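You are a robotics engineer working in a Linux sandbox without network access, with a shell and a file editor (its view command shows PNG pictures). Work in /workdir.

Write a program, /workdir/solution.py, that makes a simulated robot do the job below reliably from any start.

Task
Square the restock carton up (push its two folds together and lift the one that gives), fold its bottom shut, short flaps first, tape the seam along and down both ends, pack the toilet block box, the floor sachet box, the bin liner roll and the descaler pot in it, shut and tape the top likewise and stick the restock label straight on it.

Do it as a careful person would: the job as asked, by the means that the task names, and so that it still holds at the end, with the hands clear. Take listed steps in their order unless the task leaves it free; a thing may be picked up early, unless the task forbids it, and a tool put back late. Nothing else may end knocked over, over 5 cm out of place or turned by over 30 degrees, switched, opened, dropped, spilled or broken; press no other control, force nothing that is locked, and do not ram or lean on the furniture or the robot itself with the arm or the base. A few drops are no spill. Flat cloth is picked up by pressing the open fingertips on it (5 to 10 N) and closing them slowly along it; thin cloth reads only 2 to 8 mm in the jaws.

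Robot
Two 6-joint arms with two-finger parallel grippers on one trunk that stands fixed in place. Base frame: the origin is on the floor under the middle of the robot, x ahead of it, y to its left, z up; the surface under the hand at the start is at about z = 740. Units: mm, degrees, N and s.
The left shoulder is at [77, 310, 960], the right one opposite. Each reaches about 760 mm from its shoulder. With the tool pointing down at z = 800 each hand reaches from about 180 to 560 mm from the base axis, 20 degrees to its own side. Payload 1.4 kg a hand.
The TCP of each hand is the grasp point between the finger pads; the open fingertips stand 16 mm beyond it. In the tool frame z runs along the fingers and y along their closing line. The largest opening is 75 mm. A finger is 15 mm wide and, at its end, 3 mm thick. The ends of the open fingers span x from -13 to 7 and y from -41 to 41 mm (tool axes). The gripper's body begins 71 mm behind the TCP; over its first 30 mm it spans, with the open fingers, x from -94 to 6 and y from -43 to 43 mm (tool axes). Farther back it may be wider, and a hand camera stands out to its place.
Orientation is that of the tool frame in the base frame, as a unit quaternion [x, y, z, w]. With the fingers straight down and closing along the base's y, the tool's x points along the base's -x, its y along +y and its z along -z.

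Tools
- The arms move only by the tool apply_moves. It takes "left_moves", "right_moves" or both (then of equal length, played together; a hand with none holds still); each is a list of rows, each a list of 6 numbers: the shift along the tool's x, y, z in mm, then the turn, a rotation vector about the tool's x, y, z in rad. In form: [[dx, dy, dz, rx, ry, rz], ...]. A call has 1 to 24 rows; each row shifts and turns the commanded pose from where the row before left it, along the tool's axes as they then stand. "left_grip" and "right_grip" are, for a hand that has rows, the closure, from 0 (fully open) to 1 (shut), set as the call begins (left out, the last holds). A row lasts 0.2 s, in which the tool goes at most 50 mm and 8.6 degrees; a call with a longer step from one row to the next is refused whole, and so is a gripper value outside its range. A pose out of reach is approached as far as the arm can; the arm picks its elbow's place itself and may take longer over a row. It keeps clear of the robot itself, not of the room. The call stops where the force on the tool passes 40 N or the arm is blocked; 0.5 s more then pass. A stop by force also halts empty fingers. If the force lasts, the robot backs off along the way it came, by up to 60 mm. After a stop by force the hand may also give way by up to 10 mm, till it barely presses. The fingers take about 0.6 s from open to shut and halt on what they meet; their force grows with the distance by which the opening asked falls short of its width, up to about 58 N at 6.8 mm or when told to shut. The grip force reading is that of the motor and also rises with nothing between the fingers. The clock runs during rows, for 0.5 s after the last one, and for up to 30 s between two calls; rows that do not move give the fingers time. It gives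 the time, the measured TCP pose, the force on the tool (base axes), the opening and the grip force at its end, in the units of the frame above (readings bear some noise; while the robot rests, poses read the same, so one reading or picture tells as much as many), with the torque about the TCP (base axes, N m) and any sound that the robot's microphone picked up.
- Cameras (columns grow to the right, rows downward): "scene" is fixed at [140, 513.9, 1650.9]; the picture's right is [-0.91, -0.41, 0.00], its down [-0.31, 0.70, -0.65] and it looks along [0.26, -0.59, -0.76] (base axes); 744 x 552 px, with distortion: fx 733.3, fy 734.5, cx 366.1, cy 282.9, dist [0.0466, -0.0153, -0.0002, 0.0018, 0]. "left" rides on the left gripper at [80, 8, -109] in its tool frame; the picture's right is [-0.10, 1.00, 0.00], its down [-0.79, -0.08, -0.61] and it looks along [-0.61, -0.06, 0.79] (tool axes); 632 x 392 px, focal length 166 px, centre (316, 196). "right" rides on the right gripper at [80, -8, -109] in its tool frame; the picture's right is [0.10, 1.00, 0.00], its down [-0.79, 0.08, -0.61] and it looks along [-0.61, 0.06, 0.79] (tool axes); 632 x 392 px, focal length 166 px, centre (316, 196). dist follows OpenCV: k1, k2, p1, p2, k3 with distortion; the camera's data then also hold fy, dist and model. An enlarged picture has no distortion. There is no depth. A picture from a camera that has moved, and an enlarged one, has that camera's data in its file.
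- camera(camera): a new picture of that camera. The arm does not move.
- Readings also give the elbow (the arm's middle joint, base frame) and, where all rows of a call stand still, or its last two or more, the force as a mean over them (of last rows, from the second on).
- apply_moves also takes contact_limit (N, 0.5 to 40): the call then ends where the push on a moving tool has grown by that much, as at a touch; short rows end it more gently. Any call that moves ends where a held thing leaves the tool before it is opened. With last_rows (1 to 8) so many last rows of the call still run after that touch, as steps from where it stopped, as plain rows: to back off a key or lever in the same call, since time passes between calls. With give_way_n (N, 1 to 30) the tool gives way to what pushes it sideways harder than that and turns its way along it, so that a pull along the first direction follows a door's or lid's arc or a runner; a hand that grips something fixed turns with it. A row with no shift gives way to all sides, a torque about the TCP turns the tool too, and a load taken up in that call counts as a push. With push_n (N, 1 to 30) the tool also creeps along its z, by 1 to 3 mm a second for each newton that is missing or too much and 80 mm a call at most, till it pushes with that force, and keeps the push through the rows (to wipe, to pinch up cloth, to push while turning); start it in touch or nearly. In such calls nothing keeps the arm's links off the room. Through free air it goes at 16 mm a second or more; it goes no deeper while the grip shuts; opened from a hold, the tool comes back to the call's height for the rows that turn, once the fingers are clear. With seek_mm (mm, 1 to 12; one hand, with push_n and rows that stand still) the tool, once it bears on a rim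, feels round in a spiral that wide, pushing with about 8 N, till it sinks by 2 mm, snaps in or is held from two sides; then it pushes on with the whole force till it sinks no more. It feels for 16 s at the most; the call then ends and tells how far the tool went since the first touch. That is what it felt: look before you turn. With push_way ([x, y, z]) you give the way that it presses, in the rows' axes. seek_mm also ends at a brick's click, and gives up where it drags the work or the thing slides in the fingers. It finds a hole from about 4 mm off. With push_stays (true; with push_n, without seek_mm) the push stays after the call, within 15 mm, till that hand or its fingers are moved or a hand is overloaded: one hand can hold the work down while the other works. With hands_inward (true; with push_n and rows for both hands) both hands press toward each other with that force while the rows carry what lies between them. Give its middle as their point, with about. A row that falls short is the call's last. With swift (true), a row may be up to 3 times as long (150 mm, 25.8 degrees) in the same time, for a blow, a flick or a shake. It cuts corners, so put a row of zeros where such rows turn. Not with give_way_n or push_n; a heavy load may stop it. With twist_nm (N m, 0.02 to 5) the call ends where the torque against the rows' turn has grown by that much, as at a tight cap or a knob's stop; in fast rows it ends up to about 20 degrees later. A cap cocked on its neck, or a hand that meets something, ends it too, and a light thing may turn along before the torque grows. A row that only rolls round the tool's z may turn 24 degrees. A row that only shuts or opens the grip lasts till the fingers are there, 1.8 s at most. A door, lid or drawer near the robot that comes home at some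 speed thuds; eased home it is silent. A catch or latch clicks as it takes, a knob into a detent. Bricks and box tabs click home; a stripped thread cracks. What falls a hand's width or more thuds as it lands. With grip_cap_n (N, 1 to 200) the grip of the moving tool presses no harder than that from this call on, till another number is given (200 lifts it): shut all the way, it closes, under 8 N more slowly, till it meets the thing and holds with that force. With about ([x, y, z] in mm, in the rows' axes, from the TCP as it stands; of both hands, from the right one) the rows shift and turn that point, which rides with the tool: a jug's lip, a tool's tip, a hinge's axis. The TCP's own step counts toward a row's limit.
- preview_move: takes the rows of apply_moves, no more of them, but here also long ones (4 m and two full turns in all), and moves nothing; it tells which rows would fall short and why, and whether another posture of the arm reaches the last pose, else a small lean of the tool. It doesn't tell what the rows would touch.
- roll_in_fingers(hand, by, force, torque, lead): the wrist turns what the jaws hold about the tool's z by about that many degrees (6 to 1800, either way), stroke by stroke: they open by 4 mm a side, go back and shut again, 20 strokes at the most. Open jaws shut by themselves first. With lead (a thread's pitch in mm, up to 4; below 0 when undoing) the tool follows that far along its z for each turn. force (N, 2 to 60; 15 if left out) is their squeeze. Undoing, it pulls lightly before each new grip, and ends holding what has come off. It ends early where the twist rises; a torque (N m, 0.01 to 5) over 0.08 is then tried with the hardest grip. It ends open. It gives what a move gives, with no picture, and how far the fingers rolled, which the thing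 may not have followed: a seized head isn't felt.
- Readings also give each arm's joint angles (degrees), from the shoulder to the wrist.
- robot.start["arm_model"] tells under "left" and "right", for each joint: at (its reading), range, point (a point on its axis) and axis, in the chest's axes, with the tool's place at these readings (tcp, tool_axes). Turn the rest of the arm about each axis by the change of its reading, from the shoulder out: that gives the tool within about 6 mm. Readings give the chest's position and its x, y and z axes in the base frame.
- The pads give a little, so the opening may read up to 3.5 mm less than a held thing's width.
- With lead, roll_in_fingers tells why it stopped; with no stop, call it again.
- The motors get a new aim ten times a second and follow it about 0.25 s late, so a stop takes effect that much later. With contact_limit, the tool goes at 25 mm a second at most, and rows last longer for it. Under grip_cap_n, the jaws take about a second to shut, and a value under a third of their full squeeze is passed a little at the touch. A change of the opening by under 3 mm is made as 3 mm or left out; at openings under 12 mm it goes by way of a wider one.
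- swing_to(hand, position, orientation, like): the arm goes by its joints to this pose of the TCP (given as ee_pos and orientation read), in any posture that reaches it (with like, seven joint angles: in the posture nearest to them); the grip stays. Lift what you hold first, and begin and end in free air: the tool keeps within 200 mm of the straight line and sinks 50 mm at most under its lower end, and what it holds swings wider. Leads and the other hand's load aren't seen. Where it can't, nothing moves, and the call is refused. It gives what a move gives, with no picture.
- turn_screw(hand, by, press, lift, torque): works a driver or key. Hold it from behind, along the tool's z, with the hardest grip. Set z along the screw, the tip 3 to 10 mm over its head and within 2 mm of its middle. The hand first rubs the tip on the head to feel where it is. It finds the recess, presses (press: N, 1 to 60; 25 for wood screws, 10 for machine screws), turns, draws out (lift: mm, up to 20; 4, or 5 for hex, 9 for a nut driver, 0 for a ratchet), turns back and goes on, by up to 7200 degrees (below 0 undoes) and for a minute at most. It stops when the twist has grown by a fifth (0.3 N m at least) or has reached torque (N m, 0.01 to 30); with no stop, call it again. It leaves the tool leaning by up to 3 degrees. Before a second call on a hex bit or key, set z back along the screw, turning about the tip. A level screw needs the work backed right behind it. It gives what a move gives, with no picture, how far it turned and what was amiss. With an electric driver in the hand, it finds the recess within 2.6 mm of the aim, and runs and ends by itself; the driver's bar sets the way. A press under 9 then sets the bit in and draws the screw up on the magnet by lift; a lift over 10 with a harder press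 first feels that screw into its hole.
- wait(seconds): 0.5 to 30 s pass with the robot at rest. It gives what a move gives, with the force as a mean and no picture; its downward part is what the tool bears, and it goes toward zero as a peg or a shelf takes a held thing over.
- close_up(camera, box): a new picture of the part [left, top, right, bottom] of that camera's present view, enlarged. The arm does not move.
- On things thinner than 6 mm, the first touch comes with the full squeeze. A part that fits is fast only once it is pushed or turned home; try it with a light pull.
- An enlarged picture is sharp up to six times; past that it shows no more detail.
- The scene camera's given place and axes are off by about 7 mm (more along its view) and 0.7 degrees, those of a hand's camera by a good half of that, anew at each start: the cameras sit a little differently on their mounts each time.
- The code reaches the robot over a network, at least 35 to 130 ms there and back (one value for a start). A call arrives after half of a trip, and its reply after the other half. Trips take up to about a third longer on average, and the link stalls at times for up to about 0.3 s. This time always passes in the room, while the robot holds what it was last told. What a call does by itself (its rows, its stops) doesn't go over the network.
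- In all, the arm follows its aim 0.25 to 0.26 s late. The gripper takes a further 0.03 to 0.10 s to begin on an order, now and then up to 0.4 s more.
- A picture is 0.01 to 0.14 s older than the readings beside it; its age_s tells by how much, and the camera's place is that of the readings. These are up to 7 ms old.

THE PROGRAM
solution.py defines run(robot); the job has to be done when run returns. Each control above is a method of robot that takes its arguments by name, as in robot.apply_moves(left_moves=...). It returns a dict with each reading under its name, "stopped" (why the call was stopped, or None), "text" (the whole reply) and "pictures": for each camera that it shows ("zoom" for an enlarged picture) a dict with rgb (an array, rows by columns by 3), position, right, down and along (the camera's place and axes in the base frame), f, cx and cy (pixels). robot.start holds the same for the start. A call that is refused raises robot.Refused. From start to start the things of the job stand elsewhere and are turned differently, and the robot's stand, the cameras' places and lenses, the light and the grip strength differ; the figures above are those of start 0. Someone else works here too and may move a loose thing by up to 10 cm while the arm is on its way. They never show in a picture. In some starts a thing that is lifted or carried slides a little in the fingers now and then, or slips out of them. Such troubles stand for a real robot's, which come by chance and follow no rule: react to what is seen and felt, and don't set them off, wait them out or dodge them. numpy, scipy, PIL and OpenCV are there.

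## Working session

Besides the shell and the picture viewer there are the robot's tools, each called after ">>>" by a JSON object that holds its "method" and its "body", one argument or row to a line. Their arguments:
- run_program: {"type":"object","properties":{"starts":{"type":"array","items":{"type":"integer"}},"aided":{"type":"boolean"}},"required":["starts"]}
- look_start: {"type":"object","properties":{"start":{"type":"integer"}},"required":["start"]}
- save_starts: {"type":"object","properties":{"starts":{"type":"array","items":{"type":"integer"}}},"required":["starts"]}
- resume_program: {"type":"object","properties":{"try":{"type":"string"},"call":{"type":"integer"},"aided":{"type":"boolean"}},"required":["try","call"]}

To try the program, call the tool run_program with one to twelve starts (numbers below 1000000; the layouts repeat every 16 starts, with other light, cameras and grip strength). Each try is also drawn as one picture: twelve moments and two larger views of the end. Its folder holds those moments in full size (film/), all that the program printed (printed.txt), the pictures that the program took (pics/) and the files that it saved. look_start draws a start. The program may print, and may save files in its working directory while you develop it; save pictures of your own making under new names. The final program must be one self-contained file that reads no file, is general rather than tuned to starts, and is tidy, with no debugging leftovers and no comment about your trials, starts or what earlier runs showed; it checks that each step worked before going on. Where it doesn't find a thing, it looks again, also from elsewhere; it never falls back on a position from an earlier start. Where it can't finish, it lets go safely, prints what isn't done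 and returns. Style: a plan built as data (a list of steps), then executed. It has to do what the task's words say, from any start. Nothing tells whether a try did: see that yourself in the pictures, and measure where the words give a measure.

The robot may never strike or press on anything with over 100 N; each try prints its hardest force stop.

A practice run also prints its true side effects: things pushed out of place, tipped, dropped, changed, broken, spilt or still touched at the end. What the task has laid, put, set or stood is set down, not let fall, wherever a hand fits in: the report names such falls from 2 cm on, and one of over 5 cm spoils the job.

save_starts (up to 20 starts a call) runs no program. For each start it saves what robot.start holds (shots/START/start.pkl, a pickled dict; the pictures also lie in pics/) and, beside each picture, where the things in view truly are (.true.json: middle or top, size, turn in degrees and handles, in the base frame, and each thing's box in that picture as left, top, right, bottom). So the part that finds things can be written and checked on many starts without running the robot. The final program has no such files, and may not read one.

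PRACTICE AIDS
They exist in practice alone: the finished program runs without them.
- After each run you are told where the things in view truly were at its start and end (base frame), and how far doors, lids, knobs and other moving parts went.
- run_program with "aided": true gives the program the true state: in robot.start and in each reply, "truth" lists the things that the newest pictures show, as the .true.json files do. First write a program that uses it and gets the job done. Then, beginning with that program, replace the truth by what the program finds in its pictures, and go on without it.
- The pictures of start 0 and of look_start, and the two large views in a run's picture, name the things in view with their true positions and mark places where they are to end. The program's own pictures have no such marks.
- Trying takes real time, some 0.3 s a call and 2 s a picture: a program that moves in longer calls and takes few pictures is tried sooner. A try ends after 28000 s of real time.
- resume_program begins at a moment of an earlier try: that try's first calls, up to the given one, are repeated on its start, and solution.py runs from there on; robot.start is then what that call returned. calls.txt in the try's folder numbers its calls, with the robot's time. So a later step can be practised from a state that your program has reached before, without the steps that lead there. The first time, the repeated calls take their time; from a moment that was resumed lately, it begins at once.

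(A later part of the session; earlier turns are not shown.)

```bash
cd /workdir && sed -n 381,755p job.py
```

```text
        return {arm: moved @ tracks[arm] for arm in self.arms}, {arm: ways for arm, (_, ways) in faces.items()}

    def spread(self):
        """Bend both long flaps outward at once, so that they are out of the way of the short ones and of the goods."""
        lean, angles = self.form.upper, np.array([14, 14, 2, -12, -23, -34, -45])
        if lean[0] > 30 or lean[2] < 0 and not self.attempt:
            return
        shapes = [self.shape(upper=(*lean[:2], a, a)) for a in angles.clip(None, 0)]
        tracks, ways = self.astride((2, 3), angles, 5 - 0.7 * (90 - self.form.corner), -1, shapes, 44)
        self.move(tracks, {arm: way * np.interp(-angles, [0, 15], [0, 6])[:, None] for arm, way in ways.items()}, mm=8)
        self.watch('spread')
        self.move({arm: [track[2], shifted(track[0], 22 * ways[arm][2])] for arm, track in tracks.items()}, dict.fromkeys(self.arms, np.zeros((2, 3))), mm=12)
        self.reform(upper=(*lean[:2], SPREAD, SPREAD))
        self.watch('free')

    def fold_short(self):
        """Bend both short flaps in at once, so far that they spring back to lie nearly flat. The pads
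        press a little toward the sharper corners, which brings a skewed carton square."""
        left, right = self.arms
        if self.form.upper[2] > 0:
            return
        angles = np.r_[-8, -8, np.linspace(0, 120, 10)]
        shapes = [self.shape(upper=(*[max(a, 0) + 8] * 2, 0, 0), corner=90) for a in angles]
        tracks, ways = self.astride((0, 1), angles, np.interp(self.form.corner, [60, 85, 90], [24, 10, 0]), 1, shapes, 36)
        forces = np.interp(angles, [0, 15, 60, 100], [0, 3.5, 7, 5])[:, None]
        for part in (slice(5), slice(5, None)):
            self.move({arm: track[part] for arm, track in tracks.items()}, {arm: (way * forces)[part] for arm, way in ways.items()}, mm=8)
            self.watch('short in')
            lags = [(place(arm.aim, TIP) - arm.tip) @ way[part][-1] for arm, way in ways.items()]
            self.note('lag', np.array(lags))
            if max(lags) > 40 or sum(lags) > (60 if part.start else 24):
                raise Failed('a short flap is caught')
        self.move({arm: shifted(arm.aim, 75 * UP + 10 * arm.side * self.box[:3, 0]) for arm in self.arms}, dict.fromkeys(self.arms, NONE), mm=15)
        self.reform(upper=(65, 65, *self.form.upper[2:]), corner=90)
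        self.watch('free')
        before = self.box
        self.look('carton')
        if abs(step(before, self.box)[0]) > 32:
            self.maybe = [(self.box, self.form._replace(upper=(*pair, SPREAD, SPREAD))) for pair in ((0, 65), (65, 0))]
            raise Failed('a short flap has pushed the carton away')

    def bend_near(self):
        """Hold both short flaps down with the right hand while the left bends the near flap over them
        and draws the carton round by it."""
        left, right, box = self.left, self.right, self.box
        if self.form.upper[2] > 0:
            return
        goal = self.taping_pose()
        head, lean = np.arange(-20, 21, 5), self.form.upper[2]
        bar = pose(place(box, [56, -15, RIM[0] + 2]), leaning(heading(box[:3, 0]) + head, 39, 180), TIP)
        bar = self.best(right, shifted(bar[:, None], np.outer([50, 0], UP)), [self.shape(upper=(115, 115, 0, -60))] * 2,
                        right.hand(0, 20), 'hold the short flaps', -np.abs(head) / 20)
        boxes = np.array([box] * 6 + [between(box, goal, 0.5)] + [goal] * 3)
        track = self.pinch_track(2, [lean, lean, 20, 38, 66, 38, 38, 38, 57, 57], [[right.body(bar[1], 0)]] * 4 + [[]] * 6, boxes)
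        self.gather([track[0], bar[0]], (50, 0))
        self.go(left, track[1], mm=15)
        self.pinch(left)
        self.go(left, track[1], push=-7 * UP)
        self.go(right, bar[1], push=-3 * UP, mm=8)
        self.watch('barred')
        self.go(left, track[2:4], push=-6 * UP, mm=6, deg=3)
        self.go(right, shifted(bar[1] @ pose(-20 * UP), 80 * UP), push=NONE, mm=12)
        self.go(left, track[4], push=-5 * UP, mm=6, deg=3)
        self.reform(upper=(88, 88, 55, self.form.upper[3]))
        self.watch('bent')
        self.go(left, track[5], push=NONE, mm=8, deg=4)
        self.box, self.maybe = goal, [(box, self.form)]
        self.go(left, track[6:8], mm=10, deg=3)
        self.go(left, track[8], push=-5 * UP, mm=6, deg=3)
        self.watch('turned')
        self.look('carton', 40, 20, [right])

    def shut_near(self):
        """Press the near flap shut with the right hand, once the carton stands as taping needs it."""
        left, right = self.arms
        goal = self.taping_pose()
        self.note('off goal', step(goal, self.box) * [1, 1, 1, 57, 57, 57])
        if np.linalg.norm(step(goal, self.box) * [1, 1, 0, 0, 0, 200]) > 45:
            self.let_go()
            self.move_carton(goal)
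        angles = np.r_[30, 45, 57, 70, 80, 90]
        points, ways = self.flap_point(2, angles, 64, 70)
        forces = ways * np.array([0, 0, 3, 5, 6, 9])[:, None]
        shapes = [self.shape(upper=(90, 90, max(a, 55) + 8, self.form.upper[3])) + [left.body()] for a in angles]
        track = self.stroke(right, points, shapes, right.hand(0, 20), 'fold a long flap')
        self.reach(right, track[0], 0)
        self.go(right, track[1:3], push=forces[1:3], mm=8)
        if left.push.any():
            self.go(left, left.aim, push=NONE, width=30)
            self.go(left, left.aim @ pose(-50 * UP), mm=12)
        self.go(right, track[3:], push=forces[3:], mm=8)
        self.watch('near shut')
        self.bears(right, 'the near flap does')
        self.reform(upper=(90, 90, 90, self.form.upper[3]))
        self.look('carton', arms=[left])

    def bend_far(self):
        """Bend the far flap in with the left hand, far enough to stay leaning."""
        left, right = self.arms
        lean = self.form.upper[3]
        if lean > 0:
            return
        track = self.pinch_track(3, [lean, lean, 25, 50, 70, 50, 36, 36], [[right.body()]] * 8)
        self.reach(left, track[0], 50)
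        self.go(left, track[1], mm=15)
        self.pinch(left)
        self.go(left, track[2:5], push=np.outer([-5, -5, -5], UP), mm=6, deg=3)
        self.reform(upper=(90, 90, 90, 36))
        self.watch('bent')
        self.go(left, track[5:7], push=NONE, mm=8, deg=4)
        self.go(left, left.aim, width=30)
        self.go(left, track[7], mm=12)

    def shut_far(self):
        """Shut the far flap with the open left hand, which then bears on both sides of the seam."""
        left, right, box = self.left, self.right, self.box
        angles = np.r_[10, 30, 45, 60, 75, 90]
        points, ways = self.flap_point(3, angles, 64, 85)
        tilt, flip = grid(np.arange(0, 61, 10), [0, 180])
        tracks = pose(points + 22 * box[:3, 1] + 2 * ways, leaning(heading(box[:3, 0]) + 180, tilt, flip)[:, None], TIP)
        track = self.best(left, tracks, [self.shape(upper=SHUT) + [right.body()]] * 6, left.hand(44, 25), 'hold the flaps')
        self.reach(left, track[0], 44)
        self.go(left, track[1:], push=ways[1:] * np.array([0, 2.5, 5, 6.5, 10])[:, None], mm=8)
        self.move({left: left.aim, right: right.aim}, {left: -15 * UP, right: NONE})
        self.go(right, shifted(right.aim, 40 * UP), mm=12)
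        self.watch('held')
        self.bears(left, 'the long flaps do')
        self.reform(upper=SHUT)
        self.look('carton', arms=[right])

    def roll(self, frame, path, hold, cant=0):
        """Lead the gun's roller along rows of (x, z, lean, push along the seam, push down), while the left
        hand keeps the carton where it is. Returns how often the tape was heard to unroll."""
        left, right, seam = self.left, self.right, frame[:3, 0]
        x, z, lean, along, down = np.transpose(path)
        self.move({right: gun_pose(frame, x, z, lean, cant) @ TAPING_GRIP, left: [left.aim] * len(x)},
                  {right: np.outer(along, seam) - np.outer(down, UP), left: -np.outer(0.65 * along, seam) - hold * UP}, mm=7, deg=3)
        self.roller(path[-1])
        if np.linalg.norm(right.working - place(right.aim, right.point)) > 28:
            raise Failed('the roller is stuck')
        return self.heard.count('rip')

    def hold_aside(self):
        """Move the left hand from the seam to where it holds the carton out of the tape gun's way."""
        left, right, box = self.left, self.right, self.box
        ahead = [(10, 10, 95), (60, 10, 110), (112, 10, 128), (144, 0, 145), (134, -20, 155), (134, -62, 155), (140, -60, 115)]
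        bodies = [right.body(gun_pose(box, *row) @ TAPING_GRIP, berth=70) for row in ahead]
        x, k = grid([20, 60, 95], np.flatnonzero(STANCES[:, 2, 2] < -0.5))
        spots = pose(place(box, np.c_[x, 0 * x - 55, 0 * x + TOP + 2]), STANCES[k], TIP)
        hold = self.best(left, spots[:, None], [self.shape() + bodies], left.hand(0, 30), 'hold the carton', -x / 200)[0]
        self.go(left, left.aim, push=NONE)
        self.go(left, shifted(left.aim, 25 * UP + 10 * box[:3, 0]), mm=10)
        self.reach(left, shifted(hold, 25 * UP), 0)
        self.go(left, hold, mm=8)
        self.go(left, hold, push=-8 * UP)
        self.watch('half')

    def tape(self):
        """Roll one strip up the near end wall, along the seam and down the far end wall, and cut it there."""
        left, right, box = self.left, self.right, self.box
        self.fetch('tape gun', right, TAPING_GRIP)
        right.point = place(np.linalg.inv(TAPING_GRIP), NONE)
        self.reach(right, gun_pose(box, -165, -66, 80) @ TAPING_GRIP)
        self.roll(box, [(-135, -66, 80, 0, 0), (-133, -66, 80, 5, 0)], 15)
        frame = box @ pose([place(np.linalg.inv(box), right.working)[0] + 133, 0, 0])
        near = self.roll(frame, [(-133, -7, 80, 5, -0.8)], 15)
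        if not near:
            raise Failed('the tape does not take on the end wall')
        self.roll(frame, [(-135, -7, 80, 0, 0), (-141, 0, 82, 0, 0), (-139, 20, 85, 0, 0), (-128, 28, 88, 0, 0), (-111, 28, 90, 0, 0)], 15)
        along = self.roll(frame, [(-111, 14, 90, 0, 1), (-111, 11, 90, 0, 7)], 12)
        frame = frame @ pose([0, 0, place(np.linalg.inv(box), right.working)[2] - TOP - 11])
        along += self.roll(frame, [(-60, 11, 92, 0.5, 7)], 12) + self.roll(frame, [(10, 11, 95, 0.5, 7)], 12)
        self.hold_aside()
        along += self.roll(frame, [(112, 11, 128, 0.5, 7)], 8)
        self.roll(frame, [(112, 12, 130, 0, 0), (120, 24, 134, 0, 0), (140, 20, 140, 0, 0), (150, 2, 148, 0, 0), (148, -16, 155, 0, 0)], 12, 3)
        far = self.roll(frame, [(136, -16, 155, 0, 0), (134, -16, 155, -4.5, 0)], 15, 3)
        frame = frame @ pose([place(np.linalg.inv(frame), right.working)[0] - 134, 0, 0])
        far += self.roll(frame, [(134, -66, 155, -4.5, 0.5)], 15, 3)
        self.note('rips', near, along, far)
        for lean in (130, 122, 114):
            self.roll(frame, [(max(136, 122 + 12 * cos(lean) + 28.6 * sin(lean)), -64, lean, -4.5, 0)], 15)
            if 'snap' in self.heard:
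                break
        self.roll(frame, [(140, -62, lean, 0, 0), (160, -50, 125, 0, 0), (165, 35, 115, 0, 0)], 5)
        self.go(left, left.aim, push=NONE)
        self.go(left, shifted(left.aim, 40 * UP), mm=10)
        self.reform(taped=True)
        self.watch('taped')
        self.park(left)
        self.set_down()
        views = self.look('carton', 40, 15)
        self.watch('taped2', 400)
        seam = self.shows(views, place(self.box, dotted(rectangle(-115, 115, -8, 8, TOP), 10)[0]), 'orange')
        self.note('seam', seam)
        if seam < 0.6 or not far:
            raise Failed('the tape does not cover the seam and both ends')


class Job(Closing):
    """The whole job."""

    def labelling(self, box):
        """The best way to lay the label on the carton at this pose: its score, the arm and the grip."""
        tilt, skew, flip = grid([15, 22, 29, 36], np.arange(-45, 46, 15), [1, -1])
        grips = pose([0, -44, 0], spin(UP, skew) @ axes(np.c_[0 * tilt, cos(tilt), -sin(tilt)], flip[:, None] * [1, 0, 0]), TIP)
        picks, puts, ways = self.at['label'] @ grips, box @ LABEL_PLACE @ grips, []
        room = [[*TRUNK, *self.room(), *self.shape(box)]] * 3
        for arm in self.arms:
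            scores = np.minimum(*[arm.rate(np.stack([T @ pose(-50 * UP), T, shifted(T, 70 * UP)], 1), room, arm.hand(width, bare))
                                  for T, width, bare in ((picks, 24, 30), (puts, 10, 50))])
            scores = np.where(scores > 0, scores.clip(None, 0.9) - np.abs(skew) / 100 - np.abs(tilt - 25) / 100, scores - 1)
            ways.append((scores.max(), arm, grips[scores.argmax()]))
        return max(ways, key=lambda way: way[0])

    def present(self):
        """Move the carton to where a hand can lay the label on it."""
        x, y, turn = grid([-40, 0, 40], [-80, -40, 0], [75, 90, 105])
        boxes = pose(np.c_[self.station + np.c_[x, y], 0 * x + UPRIGHT], spin(UP, turn))
        rim = place(boxes, dotted(rectangle(-122, 122, -87, 87, 0), 60)[0])
        boxes = boxes[(clearance(rim, 0, self.room()[1:]) > 20) & (self.inside(rim).min(1) > 0)]
        merits = [self.labelling(box)[0] - np.linalg.norm(step(self.box, box) * [1, 1, 1, 0, 0, 100]) / 600 for box in boxes]
        if merits and max(merits) > self.labelling(self.box)[0] + 0.1:
            self.move_carton(boxes[np.argmax(merits)])

    def peel_label(self):
        """Pinch the label by its free end and lift it off its feeder."""
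        if self.label:
            return
        score, arm, grip = self.labelling(self.box)
        self.note('label', arm.name, 'score', score, grip[:3, 2])
        if score < -1:
            raise Failed('no hand can bring the label to the carton')
        self.park(self.other(arm))
        self.reach(arm, self.at['label'] @ grip @ pose(-50 * UP), 26)
        self.confirm('label', [arm])
        pick = self.at['label'] @ grip
        self.go(arm, pick, mm=10)
        self.settle(arm, place(pick, TIP))
        self.go(arm, arm.aim, width=0)
        self.watch('pinched', 300, pick[:3, 3], arm.name)
        self.go(arm, shifted(pick, 95 * UP), mm=6)
        self.watch('peeled', 300, arm.tip, arm.name)
        points = place(self.at['label'], filled(LABEL))
        left_behind = self.shows(self.glance(points, arms=[arm]), points, 'white')
        self.note('left behind', left_behind)
        if left_behind > 0.7:
            raise Failed('the label is still on its feeder')
        x, y = grid([-30, 0, 30], [0, 30])
        arm.held = np.c_[place(np.linalg.inv(grip), np.c_[x, y - 10, -25 - y]), np.full(6, 22)]
        self.label = arm, grip

    def dabbing(self, arm, points, others):
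        """The best track in which a fingertip comes down on these points of the label, and its score."""
        points = place(self.box @ LABEL_PLACE, np.c_[points, np.zeros(len(points))])
        stances = STANCES[STANCES[:, 2, 2] < -0.5]
        tracks = pose(points, stances[:, None], TIP)
        scores = arm.rate(tracks, [[*TRUNK, *self.room(), *self.shape(), *others]] * len(points), arm.hand(0, 30))
        scores = np.where(scores > 0, scores.clip(None, 1) - stances[:, 2, 2], scores)
        self.note('dab', arm.name, 'score', scores.max(), stances[scores.argmax(), :, 2])
        return tracks[scores.argmax()], scores.max()

    def press(self, arm, T):
        self.go(arm, [shifted(T, 22 * UP), shifted(T, 6 * UP)], mm=16)
        self.go(arm, [T, T], push=np.outer([2, 7], -UP))

    def lift(self, arm):
        self.go(arm, [arm.aim, shifted(arm.aim, 22 * UP)], push=np.zeros((2, 3)), mm=11)

    def lay_label(self):
        """Bring the label's hanging end down on the carton first, lay the rest after it, and hold it
        down with the other hand while the fingers come off its glue."""
        if not self.label:
            return
        arm, grip = self.label
        helper, droop = self.other(arm), np.array([60, 44, 33, 22, 11, 0])
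        way = self.box @ LABEL_PLACE @ pose(np.c_[0 * droop, 97 - 97 * cos(droop.clip(0, 44)), 105 * sin(droop)]) @ grip
        self.reach(arm, way[0])
        self.watch('over', 400)
        arm.held = NOTHING
        self.go(arm, way[1:], mm=6)
        self.go(arm, arm.aim, push=-3 * UP)
        self.watch('laid', 400)
        track, score = self.dabbing(helper, [(0, 30)], [arm.body(width=12, berth=60)])
        if score > 0:
            self.reach(helper, shifted(track[0], 22 * UP), 0)
            self.press(helper, track[0])
        self.go(arm, arm.aim, push=NONE, width=12)
        self.label = None
        self.watch('opened', 400)
        self.go(arm, [way[-1] @ pose(-25 * UP), way[-1] @ pose(-60 * UP)], mm=6)
        self.watch('let go', 400)
        self.lift(helper)

    def smooth_label(self):
        """Press the label down all over, and see that it lies on the carton's top."""
        self.clear()
        self.look('carton')
        points = [(0, 0), (24, -38), (-24, -38), (-24, 0), (-24, 38), (24, 38), (24, 0)]
        arm, (track, score) = max(((arm, self.dabbing(arm, points, [])) for arm in self.arms), key=lambda way: way[1][1])
        if score <= 0:
            raise Failed('no hand can reach the label')
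        self.reach(arm, shifted(track[0], 22 * UP), 0)
        for T in track:
            self.press(arm, T)
            self.lift(arm)
        self.watch('dabbed', 400)
        T, shares, _ = MODELS['stuck label'].fit(self.look('carton'), self.box @ LABEL_PLACE, 30, 20)
        off = step(self.box @ LABEL_PLACE, T)
        self.note('stuck', off[:2], np.degrees(off[5]), shares * 100)
        if shares[0] < 0.6:
            raise Failed('the label is not on the carton')
        if abs(np.degrees(off[5])) > 8:
            print(f'The label is stuck {abs(np.degrees(off[5])):.0f} degrees askew.')


class Step(NamedTuple):
    what: str
    action: Callable
    args: tuple = ()
    back: int = 0       # how many earlier steps a failure undoes


def closing(end):
    return [Step('lay the tape gun ready', Job.ready_gun),
            Step(f'spread the long {end} flaps', Job.spread),
            Step(f'fold the short {end} flaps in', Job.fold_short, back=1),
            Step(f'bend the near {end} flap over them', Job.bend_near, back=1),
            Step(f'shut the near {end} flap', Job.shut_near),
            Step(f'bend the far {end} flap', Job.bend_far, back=1),
            Step(f'shut the far {end} flap', Job.shut_far, back=2),
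            Step(f'tape the {end}', Job.tape, back=7)]


PLAN = [Step('find the things', Job.take_stock),
        Step('make room for the carton', Job.make_room),
        Step('square the carton up', Job.square_up, back=1),
        Step('stand it bottom up', Job.stand_up, (ON_FLAPS, FOLDING)),
        *closing('bottom'),
        Step('lay the carton on its side', Job.turn_over),
        Step('stand it on its bottom', Job.stand_up, (UPRIGHT, PACKING)),
        Step('spread the long top flaps', Job.spread),
        *[Step(f'pack the {name}', Job.pack, (name,)) for name in GOODS],
        *closing('top'),
        Step('put the tape gun back', Job.return_gun),
        Step('turn the carton for the label', Job.present),
        Step('peel the label off', Job.peel_label),
        Step('lay the label on the carton', Job.lay_label),
        Step('press the label down', Job.smooth_label),
        Step('draw the hands clear', Job.clear)]
TRIES = 5


def execute(job, k=0):
    failures = [0] * len(PLAN)
    while k < len(PLAN):
        what, action, args, back = PLAN[k]
        job.attempt = sum(failures[k:k + 2])
        job.begin(k, what)
        try:
            action(job, *args)
            k += 1
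        except (Failed, job.robot.Refused) as trouble:
            print(f'Could not {what}: {trouble}.')
            job.trouble(trouble)
            failures[k] += 1
            job.recover()
            if failures[k] == TRIES:
                print('Not done: ' + '; '.join(later.what for later in PLAN[k:]) + '.')
                return
            k = k - back if 'carton' in job.at else min(k, 1)
    print('The job is done.')


def run(robot):
    execute(Job(robot))
```

```bash
cd /workdir && cat devjob.py; cat solution.py; cat g7.py; cat g6.py; cat gall.sh; cat last.sh; cat all.sh
```

```text
import sys,pickle,builtins,traceback,os,resource,time
from job import *
START=time.time()
np.set_printoptions(precision=1,suppress=True,linewidth=200)
def log(*a):
    with open('log.txt','a') as f: builtins.print(*[round(float(v),2) if isinstance(v,(float,np.floating)) else v for v in a],file=f)
import job as _j,scene as _s
_j.print=_s.print=lambda *a:log('PRINT',*a)
OFF0={'left':np.array([-.65,.2,.6,1.85,-2.05,-4.75]),'right':np.array([.1,.05,-.45,-4.85,.35,-1.6])}
BASE0={'left':np.array([10.3,-1,3.2]),'right':np.array([-20.5,1.9,1.])}
PIV={'left top':(120,0,46.5),'right top':(-120,0,46.5),'back top':(0,85,51),'front top':(0,-85,51),'left bottom':(120,0,-46.5),'right bottom':(-120,0,-46.5),'back bottom':(0,85,-51),'front bottom':(0,-85,-51)}
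def kabsch(A,B):
    A,B=np.array(A,float),np.array(B,float); R=Rotation.align_vectors(B-B.mean(0),A-A.mean(0))[0].as_matrix(); return pose(B.mean(0),R,A.mean(0))
class Dev(Job):
    n=0; t=0; truth={}; last=None; shown=()
    def __getstate__(s): return {k:v for k,v in s.__dict__.items() if k not in('robot','last')}
    def note(s,*a): log('  ',*a)
    def begin(s,k,what): s.k=k; log('#####',k,what,'t',s.t,'call',s.n,'cpu',round(time.process_time()),'real',round(time.time()-START)); s.mark()
    def trouble(s,e):
        log('!!!!! TROUBLE',repr(e)[:300],[f.lineno for f in traceback.extract_tb(e.__traceback__)])
        s.troubles=getattr(s,'troubles',0)+1
        s.watch('trouble',800,None if 'carton' in s.at else [450,-130,780])
        if s.troubles>getattr(s,'most',6): raise SystemError('enough')
    def take(s,r):
        super().take(r); s.last=r; s.t=r.get('time_s',s.t)
        if r.get('pictures') and not getattr(s,'pictured',0): s.truth={}
        s.pictured=bool(r.get('pictures'))
        s.truth={**s.truth,**{t['name']:t for t in r.get('truth',[])}}
        if hasattr(s,'started'): s.n+=1
        extra=[l for l in r.get('text','').split('\n') if l and not l.startswith(('time_s','chest','left_','right_','left joints','right joints','stops so far','Camera','camera','The picture','zoom')) and 'rip' not in l]
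        if extra and not r.get('pictures'): log('  >>',s.n,s.t,str(extra)[:300])
        return r
    def move(s,*a,**k):
        if s.t>getattr(s,'until',2100): raise SystemError('time is up')
        try: super().move(*a,**k)
        finally:
            with open('all.txt','a') as f: builtins.print(s.n,s.t,*[f'| {a.name[0]} {place(a.now,a.point).round()} e{(place(a.now,a.point)-place(a.aim,a.point)).round()} P{np.round(a.push)} F{a.force.round()} w{a.width:.0f} q{a.q.round()}' for a in s.arms],file=f)
    def mark(s,tag=''):
        os.makedirs('st',exist_ok=True); pickle.dump(s,open(f'st/{s.n}.pkl','wb'))
        if tag: log('== mark',s.n,tag)
    def zoom_at(s,c,X,size):
        from vis import proj
        if c=='scene': p=s.scene; Wd,Hd=744,552
        else:
            a=getattr(s,c); k=a.side; T=a.now; R=T[:3,:3]; Wd,Hd=632,392
            p=dict(position=T[:3,3]+R@[80,8*k,-109],right=R@[-.098*k,.995,0],down=R@[-.79,-.078*k,-.608],along=R@[-.605,-.06*k,.794],f=166,cx=316,cy=196)
        u,v=proj(p,np.array(X,float)); z=(np.array(X)-p['position'])@p['along']
        if not np.isfinite(u): u,v,z=316,196,1
        w=min(p['f']*size/z,Wd); hh=w*Hd/Wd
        u=np.clip(u,w/2,Wd-w/2); v=np.clip(v,hh/2,Hd-hh/2)
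        return s.take(s.robot.close_up(camera=c,box=[int(b) for b in (u-w/2,v-hh/2,u+w/2,v+hh/2)]))
    def true_box(s):
        A,B=[],[]
        for k,p in PIV.items():
            t=s.truth.get(f'restock carton {k} flap')
            if t: A.append(p); B.append(t['pivot'])
        return kabsch(A,B) if len(A)>=3 else None
    def true_pose(s,n):
        if n=='carton':
            T=s.true_box()
            if T is None: return None
            return T
        if n=='flat carton':
            t=s.truth.get('restock carton'); return t and pose(np.array(t['centre']),spin(UP,t['yaw']+180.))
        t=next((t for k,t in s.truth.items() if k.endswith({'label':'restock label'}.get(n,n))),None)
        if not t: return None
        return pose(np.array(t['handles'][0]),spin(UP,t['yaw']),HANDLE) if 'gun' in n else pose(np.array(t['centre']),spin(UP,t['yaw']))
    def sighted(s,name,views,T,shares):
        Q=s.true_pose(name); s.ns=getattr(s,'ns',0)+1
        log('  see',s.ns,name,len(views),T[:3,3].round(),round(heading(T[:3,0])),(shares*100).round(),*(() if Q is None else ('ERR',(T-Q)[:3,3].round(),round(wrap(heading(T[:3,0])-heading(Q[:3,0]),180),1))))
        if len(views)<8: os.makedirs('see',exist_ok=True); pickle.dump(dict(name=name,views=views,guess=s.at[name],T=T,Q=Q,form=s.form,maybe=s.maybe,truth=s.truth,at=s.at),open(f'see/{s.ns}.pkl','wb'))
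    def roller(s,row): Tape(s).L(str(tuple(round(float(v),1) for v in row)))
    def upright(s):
        T=s.true_box()
        if T is not None:
            x=T[:3,0]*np.sign(T[:3,0]@s.box[:3,0]); s.box=pose(T[:3,3],axes(UP,x))
    def watch(s,tag,size=650,at=None,cam='scene'):
        s.shown=next((v for f in traceback.extract_stack() for k,v in (('pack',tuple(GOODS)),('_label',('restock label',))) if f.name.endswith(k)),())
        r=s.zoom_at(cam,s.box[:3,3]+[0,0,40] if at is None else at,size)
        os.makedirs('w',exist_ok=True); cv2.imwrite(f'w/{s.n:04d} {tag}.png',r['pictures']['zoom']['rgb'][...,::-1])
        log(f'{tag} #{s.n} t{s.t:.0f}',*[f'| {a.name[0]} {a.tip.round()} err {(a.tip-place(a.aim,TIP)).round()} F{a.force.round()} w{a.width:.0f}' for a in s.arms])
        T=s.true_box(); ang={n[15:].replace(' flap','').replace(' wall','W').replace(' bottom','B').replace(' top','T').replace('ront','').replace('ack','').replace('eft','').replace('ight',''):round(t['now']) for n,t in s.truth.items() if n.startswith('restock carton') and 'now' in t}
        log('     ',*(() if T is None else (T[:3,3].round(),'hd',round(heading(T[:3,0])),'z',(T[:3,2]*100).round())),' '.join(f'{k}{v}' for k,v in sorted(ang.items())),*[(k[:5],t['centre'],t['yaw'],t['tilt']) for k,t in s.truth.items() if any(k.endswith(n) for n in s.shown)])
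        s.mark()
def load(robot,run,call):
    s=pickle.load(open(f'/workdir/runs/{run}/st/{call}.pkl','rb')); s.robot=robot; s.n=call
    Rig.take(s,robot.start); return s
def fresh(robot,cache=True):
    s=Dev(robot); s.started=True; s.cache=cache
    s.scene={k:np.array(v) if isinstance(v,list) else v for k,v in robot.start['pictures']['scene'].items() if k!='rgb'}
    return s
def stock(s):
    f='/workdir/sv/c%s.pkl'%os.getcwd().split('start')[-1]
    if s.cache and os.path.exists(f):
        cal,s.at=pickle.load(open(f,'rb'))
        for a,c in zip(s.arms,cal): a.offset,a.base,a.lens,a.tint,a.eye,a.focal=c; s.rest(a)
    else:
        t=time.process_time(); Job.take_stock(s); log('stock',s.t,'cpu',time.process_time()-t)
        pickle.dump(([(a.offset,a.base,a.lens,a.tint,a.eye,a.focal) for a in s.arms],s.at),open(f,'wb'))
PLAN[0]=PLAN[0]._replace(action=stock)
def guard(f):
    def run(robot):
        try: f(robot)
        except Exception: log(traceback.format_exc()[-700:])
    return run
def true_gun(j):
    t=j.truth.get('red tape gun')
    return t and (t['centre'],t['yaw'],t['tilt'],t['handles'],t['size'])
class Tape:
    def __init__(s,j): s.j=j; s.u=j.box[:3,0]
    def L(s,tag):
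        j=s.j; R=j.right; G=np.linalg.inv(j.box)@R.now@np.linalg.inv(TAPING_GRIP); A=np.linalg.inv(j.box)@R.aim@np.linalg.inv(TAPING_GRIP)
        log(tag,f'#{j.n} roller',G[:3,3]-[0,0,53],'err',G[:3,3]-A[:3,3],'gam',round(np.degrees(np.arctan2(-G[2,0],G[0,0]))),'tilt',(G[:3,2][[0,2]]*57.3),'F',R.force@j.box[:3,:3],'w',R.width,'L',place(np.linalg.inv(j.box),j.left.tip).round(),'rip',j.heard.count('rip'),'SNAP'*j.heard.count('snap')); j.mark()
import os,sys; os.environ['OMP_NUM_THREADS']=os.environ['OPENBLAS_NUM_THREADS']='1'; sys.path.insert(0,'/workdir')
from devjob import *
cv2.setNumThreads(1)
@guard
def run(robot):
    j=fresh(robot); execute(j,0)
from ghost import *
def upto(L,n,loud=False):
    g=Ghost(L)
    for k,(name,f,args,_) in enumerate(PLAN[:n+1]):
        if not k: continue
        g.loud=loud and k==n
        try: f(g,*args)
        except Failed as x: print('FAILED',k,x); return g
    return g
def top(g,name):
    import cv2
    im=np.full((700,900,3),255,np.uint8)
    P=lambda p:(int(450-p[1]*.6),int(650-p[0]*.6))
    for c,R,h in g.room()[1:]+g.shape():
        pts=np.array([c+R@(h*s) for s in np.transpose(grid([-1,1],[-1,1],[-1,1]))]); hull=cv2.convexHull(np.array([P(p) for p in pts.clip(-3000,3000)]))
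        cv2.polylines(im,[hull],True,(0,0,0),1)
    cv2.polylines(im,[np.array([P(p) for p in place(g.at['table'],rectangle(-325,325,-600,600,0))])],True,(0,150,0),1)
    for n,T in g.at.items(): cv2.putText(im,n[:4],P(T[:3,3]),0,.45,(255,0,0),1)
    for a in g.arms:
        for c,r in zip(*a.spheres(a.q,a.hand())): cv2.circle(im,P(c),int(r*.6),(0,0,255),1)
    cv2.imwrite(name,im); return im
if __name__=='__main__':
    orig=Arm.route
    def route(s,goal,obs,hand,want=25):
        try: return orig(s,goal,obs,hand,want)
        except Failed:
            ends=np.array([s.joints(s.aim)[0],s.joints(goal)[0]]); print('ends',ends,clearance(*s.spheres(ends,hand),obs),s.aim[:3,3],goal[:3,3]); raise
    Arm.route=route
    ims=[top(upto(L,99),'v/t.png') for L in (0,5,11,13)]
    cv2.imwrite('v/a.png',np.vstack([np.hstack(ims[:2]),np.hstack(ims[2:])]))
from ghost import *
import time
LOUD=('make','square','lay the tape','pack','turn the','peel','lay the label','press','lay the carton','put')
def short(L,only=None):
    g=Ghost(L); o=[]; t0=time.time()
    for k,(name,f,args,_) in enumerate(PLAN):
        if not k: continue
        g.scores=[]; e=''
        try: f(g,*args)
        except Failed as x: e=' FAILED '+str(x)+str([f.lineno for f in traceback.extract_tb(x.__traceback__)])
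        loud=name.startswith(LOUD)
        s=[x for x in g.scores if x[0]!='LOW' and (loud or x[2]<.4)]; lo=[x[2] for x in g.scores if x[0]=='LOW']
        if s or e or lo: o.append(f'[{k}] '+' '.join(f'{x[0][:4]}:{x[1]}{x[2]}' for x in s)+(f' LOW{min(lo)}' if lo else '')+e)
        if e or k==only: break
    print(L,g.station,*o,f'{time.time()-t0:.0f}s',flush=True)
if __name__=='__main__':
    for L in map(int,sys.argv[2:]): short(L,int(sys.argv[1]))
#!/bin/bash
export OMP_NUM_THREADS=1; (python3 g6.py ${1:-99} 0 1 2 3 4 5 6 7 > v/g1.txt 2>&1 & python3 g6.py ${1:-99} 8 9 10 11 12 13 14 15 > v/g2.txt 2>&1; wait); cat v/g1.txt v/g2.txt | sed -E 's/carr:/c/g; s/pack:/p/g; s/\[(9|24)\] hold:l0.[2-9][0-9]? //g; s/\[12\] shov:b0.[4-9][0-9]? turn:l1.[0-9]+ turn:r1.[0-9]+ //'; date
#!/bin/bash
# last.sh START [fromline] : log of the newest run of that start
d=$(ls -d /workdir/runs/*_start$1 | tail -1); echo $d; tail -n +${2:-1} $d/log.txt | grep -v "^  see [1-9] " | sed 's/\[ */[/g; s/\. /  /g; s/\.\]/]/g; s/  */ /g' | cut -c1-${W:-230}; tail -5 $d/printed.txt
#!/bin/bash
# all.sh START first last : per-call readings of the newest run
d=$(ls -d /workdir/runs/*_start$1 | tail -1); awk -v a=$2 -v b=$3 '$1>=a && $1<=b' $d/all.txt | sed 's/\[ */[/g; s/\. /  /g; s/\.\]/]/g; s/  */ /g; s/-0\b/0/g'
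```

```bash
cd /workdir && cat ghost.py; cat ed.py; cat m5.py; python3 m5.py 2>&1 | tail -40
```

```text
"""kinematic ghost of the Job, for planning studies"""
import os,traceback,sys,numpy as np,builtins,pickle
sys.path.insert(0,'/workdir')
from job import *
np.set_printoptions(precision=1,suppress=True,linewidth=200)
class Ghost(Job):
    def __init__(s,L=None):
        s.take=lambda r:r; s.rest=lambda a:None
        Job.__init__(s,type('R',(),{'start':{}})); del s.rest
        s.scores=[]; s.heard='snap rip'; s.loud=False
        for a in s.arms:
            a.read=a.joints(pose([300,400*a.side,1000],leaning(0,15,0)))[0]; a.width=40; s.rest(a)
            a.eye=pose([80,8*a.side,-109],axes([-.605,-.06*a.side,.794],[-.098*a.side,.995,0])); a.focal=166
        if L is not None: s.at=pickle.load(open('/workdir/sv/at.pkl','rb'))[L]
    def note(s,*a):
        keys=[x if isinstance(x,str) else None for x in a]
        if 'score' in keys: s.scores.append((a[0],a[1][0],round(float(a[keys.index('score')+1]),2)))
        if s.loud: print('  ',*a)
    def watch(s,*a,**k): pass
    roller=sighted=watch
    def glance(s,*a,**k): return [0]
    def shows(s,v,p,c): return 0 if c=='white' else 1
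    def settle(s,*a): pass
    realign=settle
    def locate(s,*a,**k): return True
    def move(s,tracks,push=None,width=None,**k):
        for a,t in tracks.items():
            t=np.reshape(t,(-1,4,4)); q,room=a.joints(t)
            if room.min()<3:
                s.scores.append(('LOW',a.name[0],round(float(room.min()),1)))
                if room.min()<1 and os.environ.get('V'): print('   low',a.name,q[room.argmin()],[f.lineno for f in traceback.extract_stack() if f.filename.endswith(('job.py','scene.py'))])
            a.aim=t[-1]; a.read=q[-1]-a.offset
            if width and a in width: a.width=width[a] or {25:47,200:20}.get(k.get('grip_cap_n'),3 if len(t)==1 else 0)
Model.agreement=lambda s,p,*a: np.ones((2,len(p)))
Model.fit=lambda s,v,T,*a: (T,np.ones(2),2)
def edit(f,*pairs):
    s=open(f).read()
    for a,b in pairs:
        assert s.count(a)==1,(s.count(a),a)
        s=s.replace(a,b)
    open(f,'w').write(s)
import glob,re
for d in sorted(glob.glob('runs/070_*')):
    L=open(d+'/log.txt').read().split('\n'); k=None; o=[]
    for i,l in enumerate(L):
        if l.startswith('#####'): k=int(l.split()[1])
        if k in (5,14,20,6,21) and l.startswith(('spread','free')):
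            e='B' if k<8 else 'T'
            g=lambda s:(re.search(r' %s%s(-?\d+)'%(s,e),L[i+1]) or [0,'?'])[1]
            o.append(f"{k}{l[0]}:{g('b')},{g('f')}" if k not in (6,21) else f"{k}:({g('l')},{g('r')},{g('b')},{g('f')})")
    print(d[-3:],*o)
rt0 5s:-31,-53 5f:-12,-23 6:(72,?,-12,-19) 14s:-15,-47 14f:-2,-21 21:(68,?,-1,-21)
rt1 5s:-44,-15 5f:-17,-1 6:(69,71,-17,-1) 14s:-53,-58 14f:-21,-20 21:(68,67,-22,-20)
t10 5s:-47,-13 5f:-21,-2 6:(70,71,-21,0)
t12 5s:-57,-56 5f:-27,-26 6:(72,68,-27,-25) 14s:-14,-45 14f:-2,-20 21:(68,66,-2,-20)
t14 5s:-43,-21 5f:-19,-7 6:(70,69,-19,-7) 14s:-18,-53 14s:-7,-29 14f:-7,-29
rt2 5s:-39,-33 5f:-17,-14
rt3 5s:-40,-32 5f:-17,-13 6:(71,71,-17,-13) 14s:-15,-44 14f:-2,-19 21:(68,66,-2,-19)
rt9 5s:-48,-60 5f:-22,-28 6:(71,70,-22,-26) 14s:-57,-27 14f:-27,-11
```

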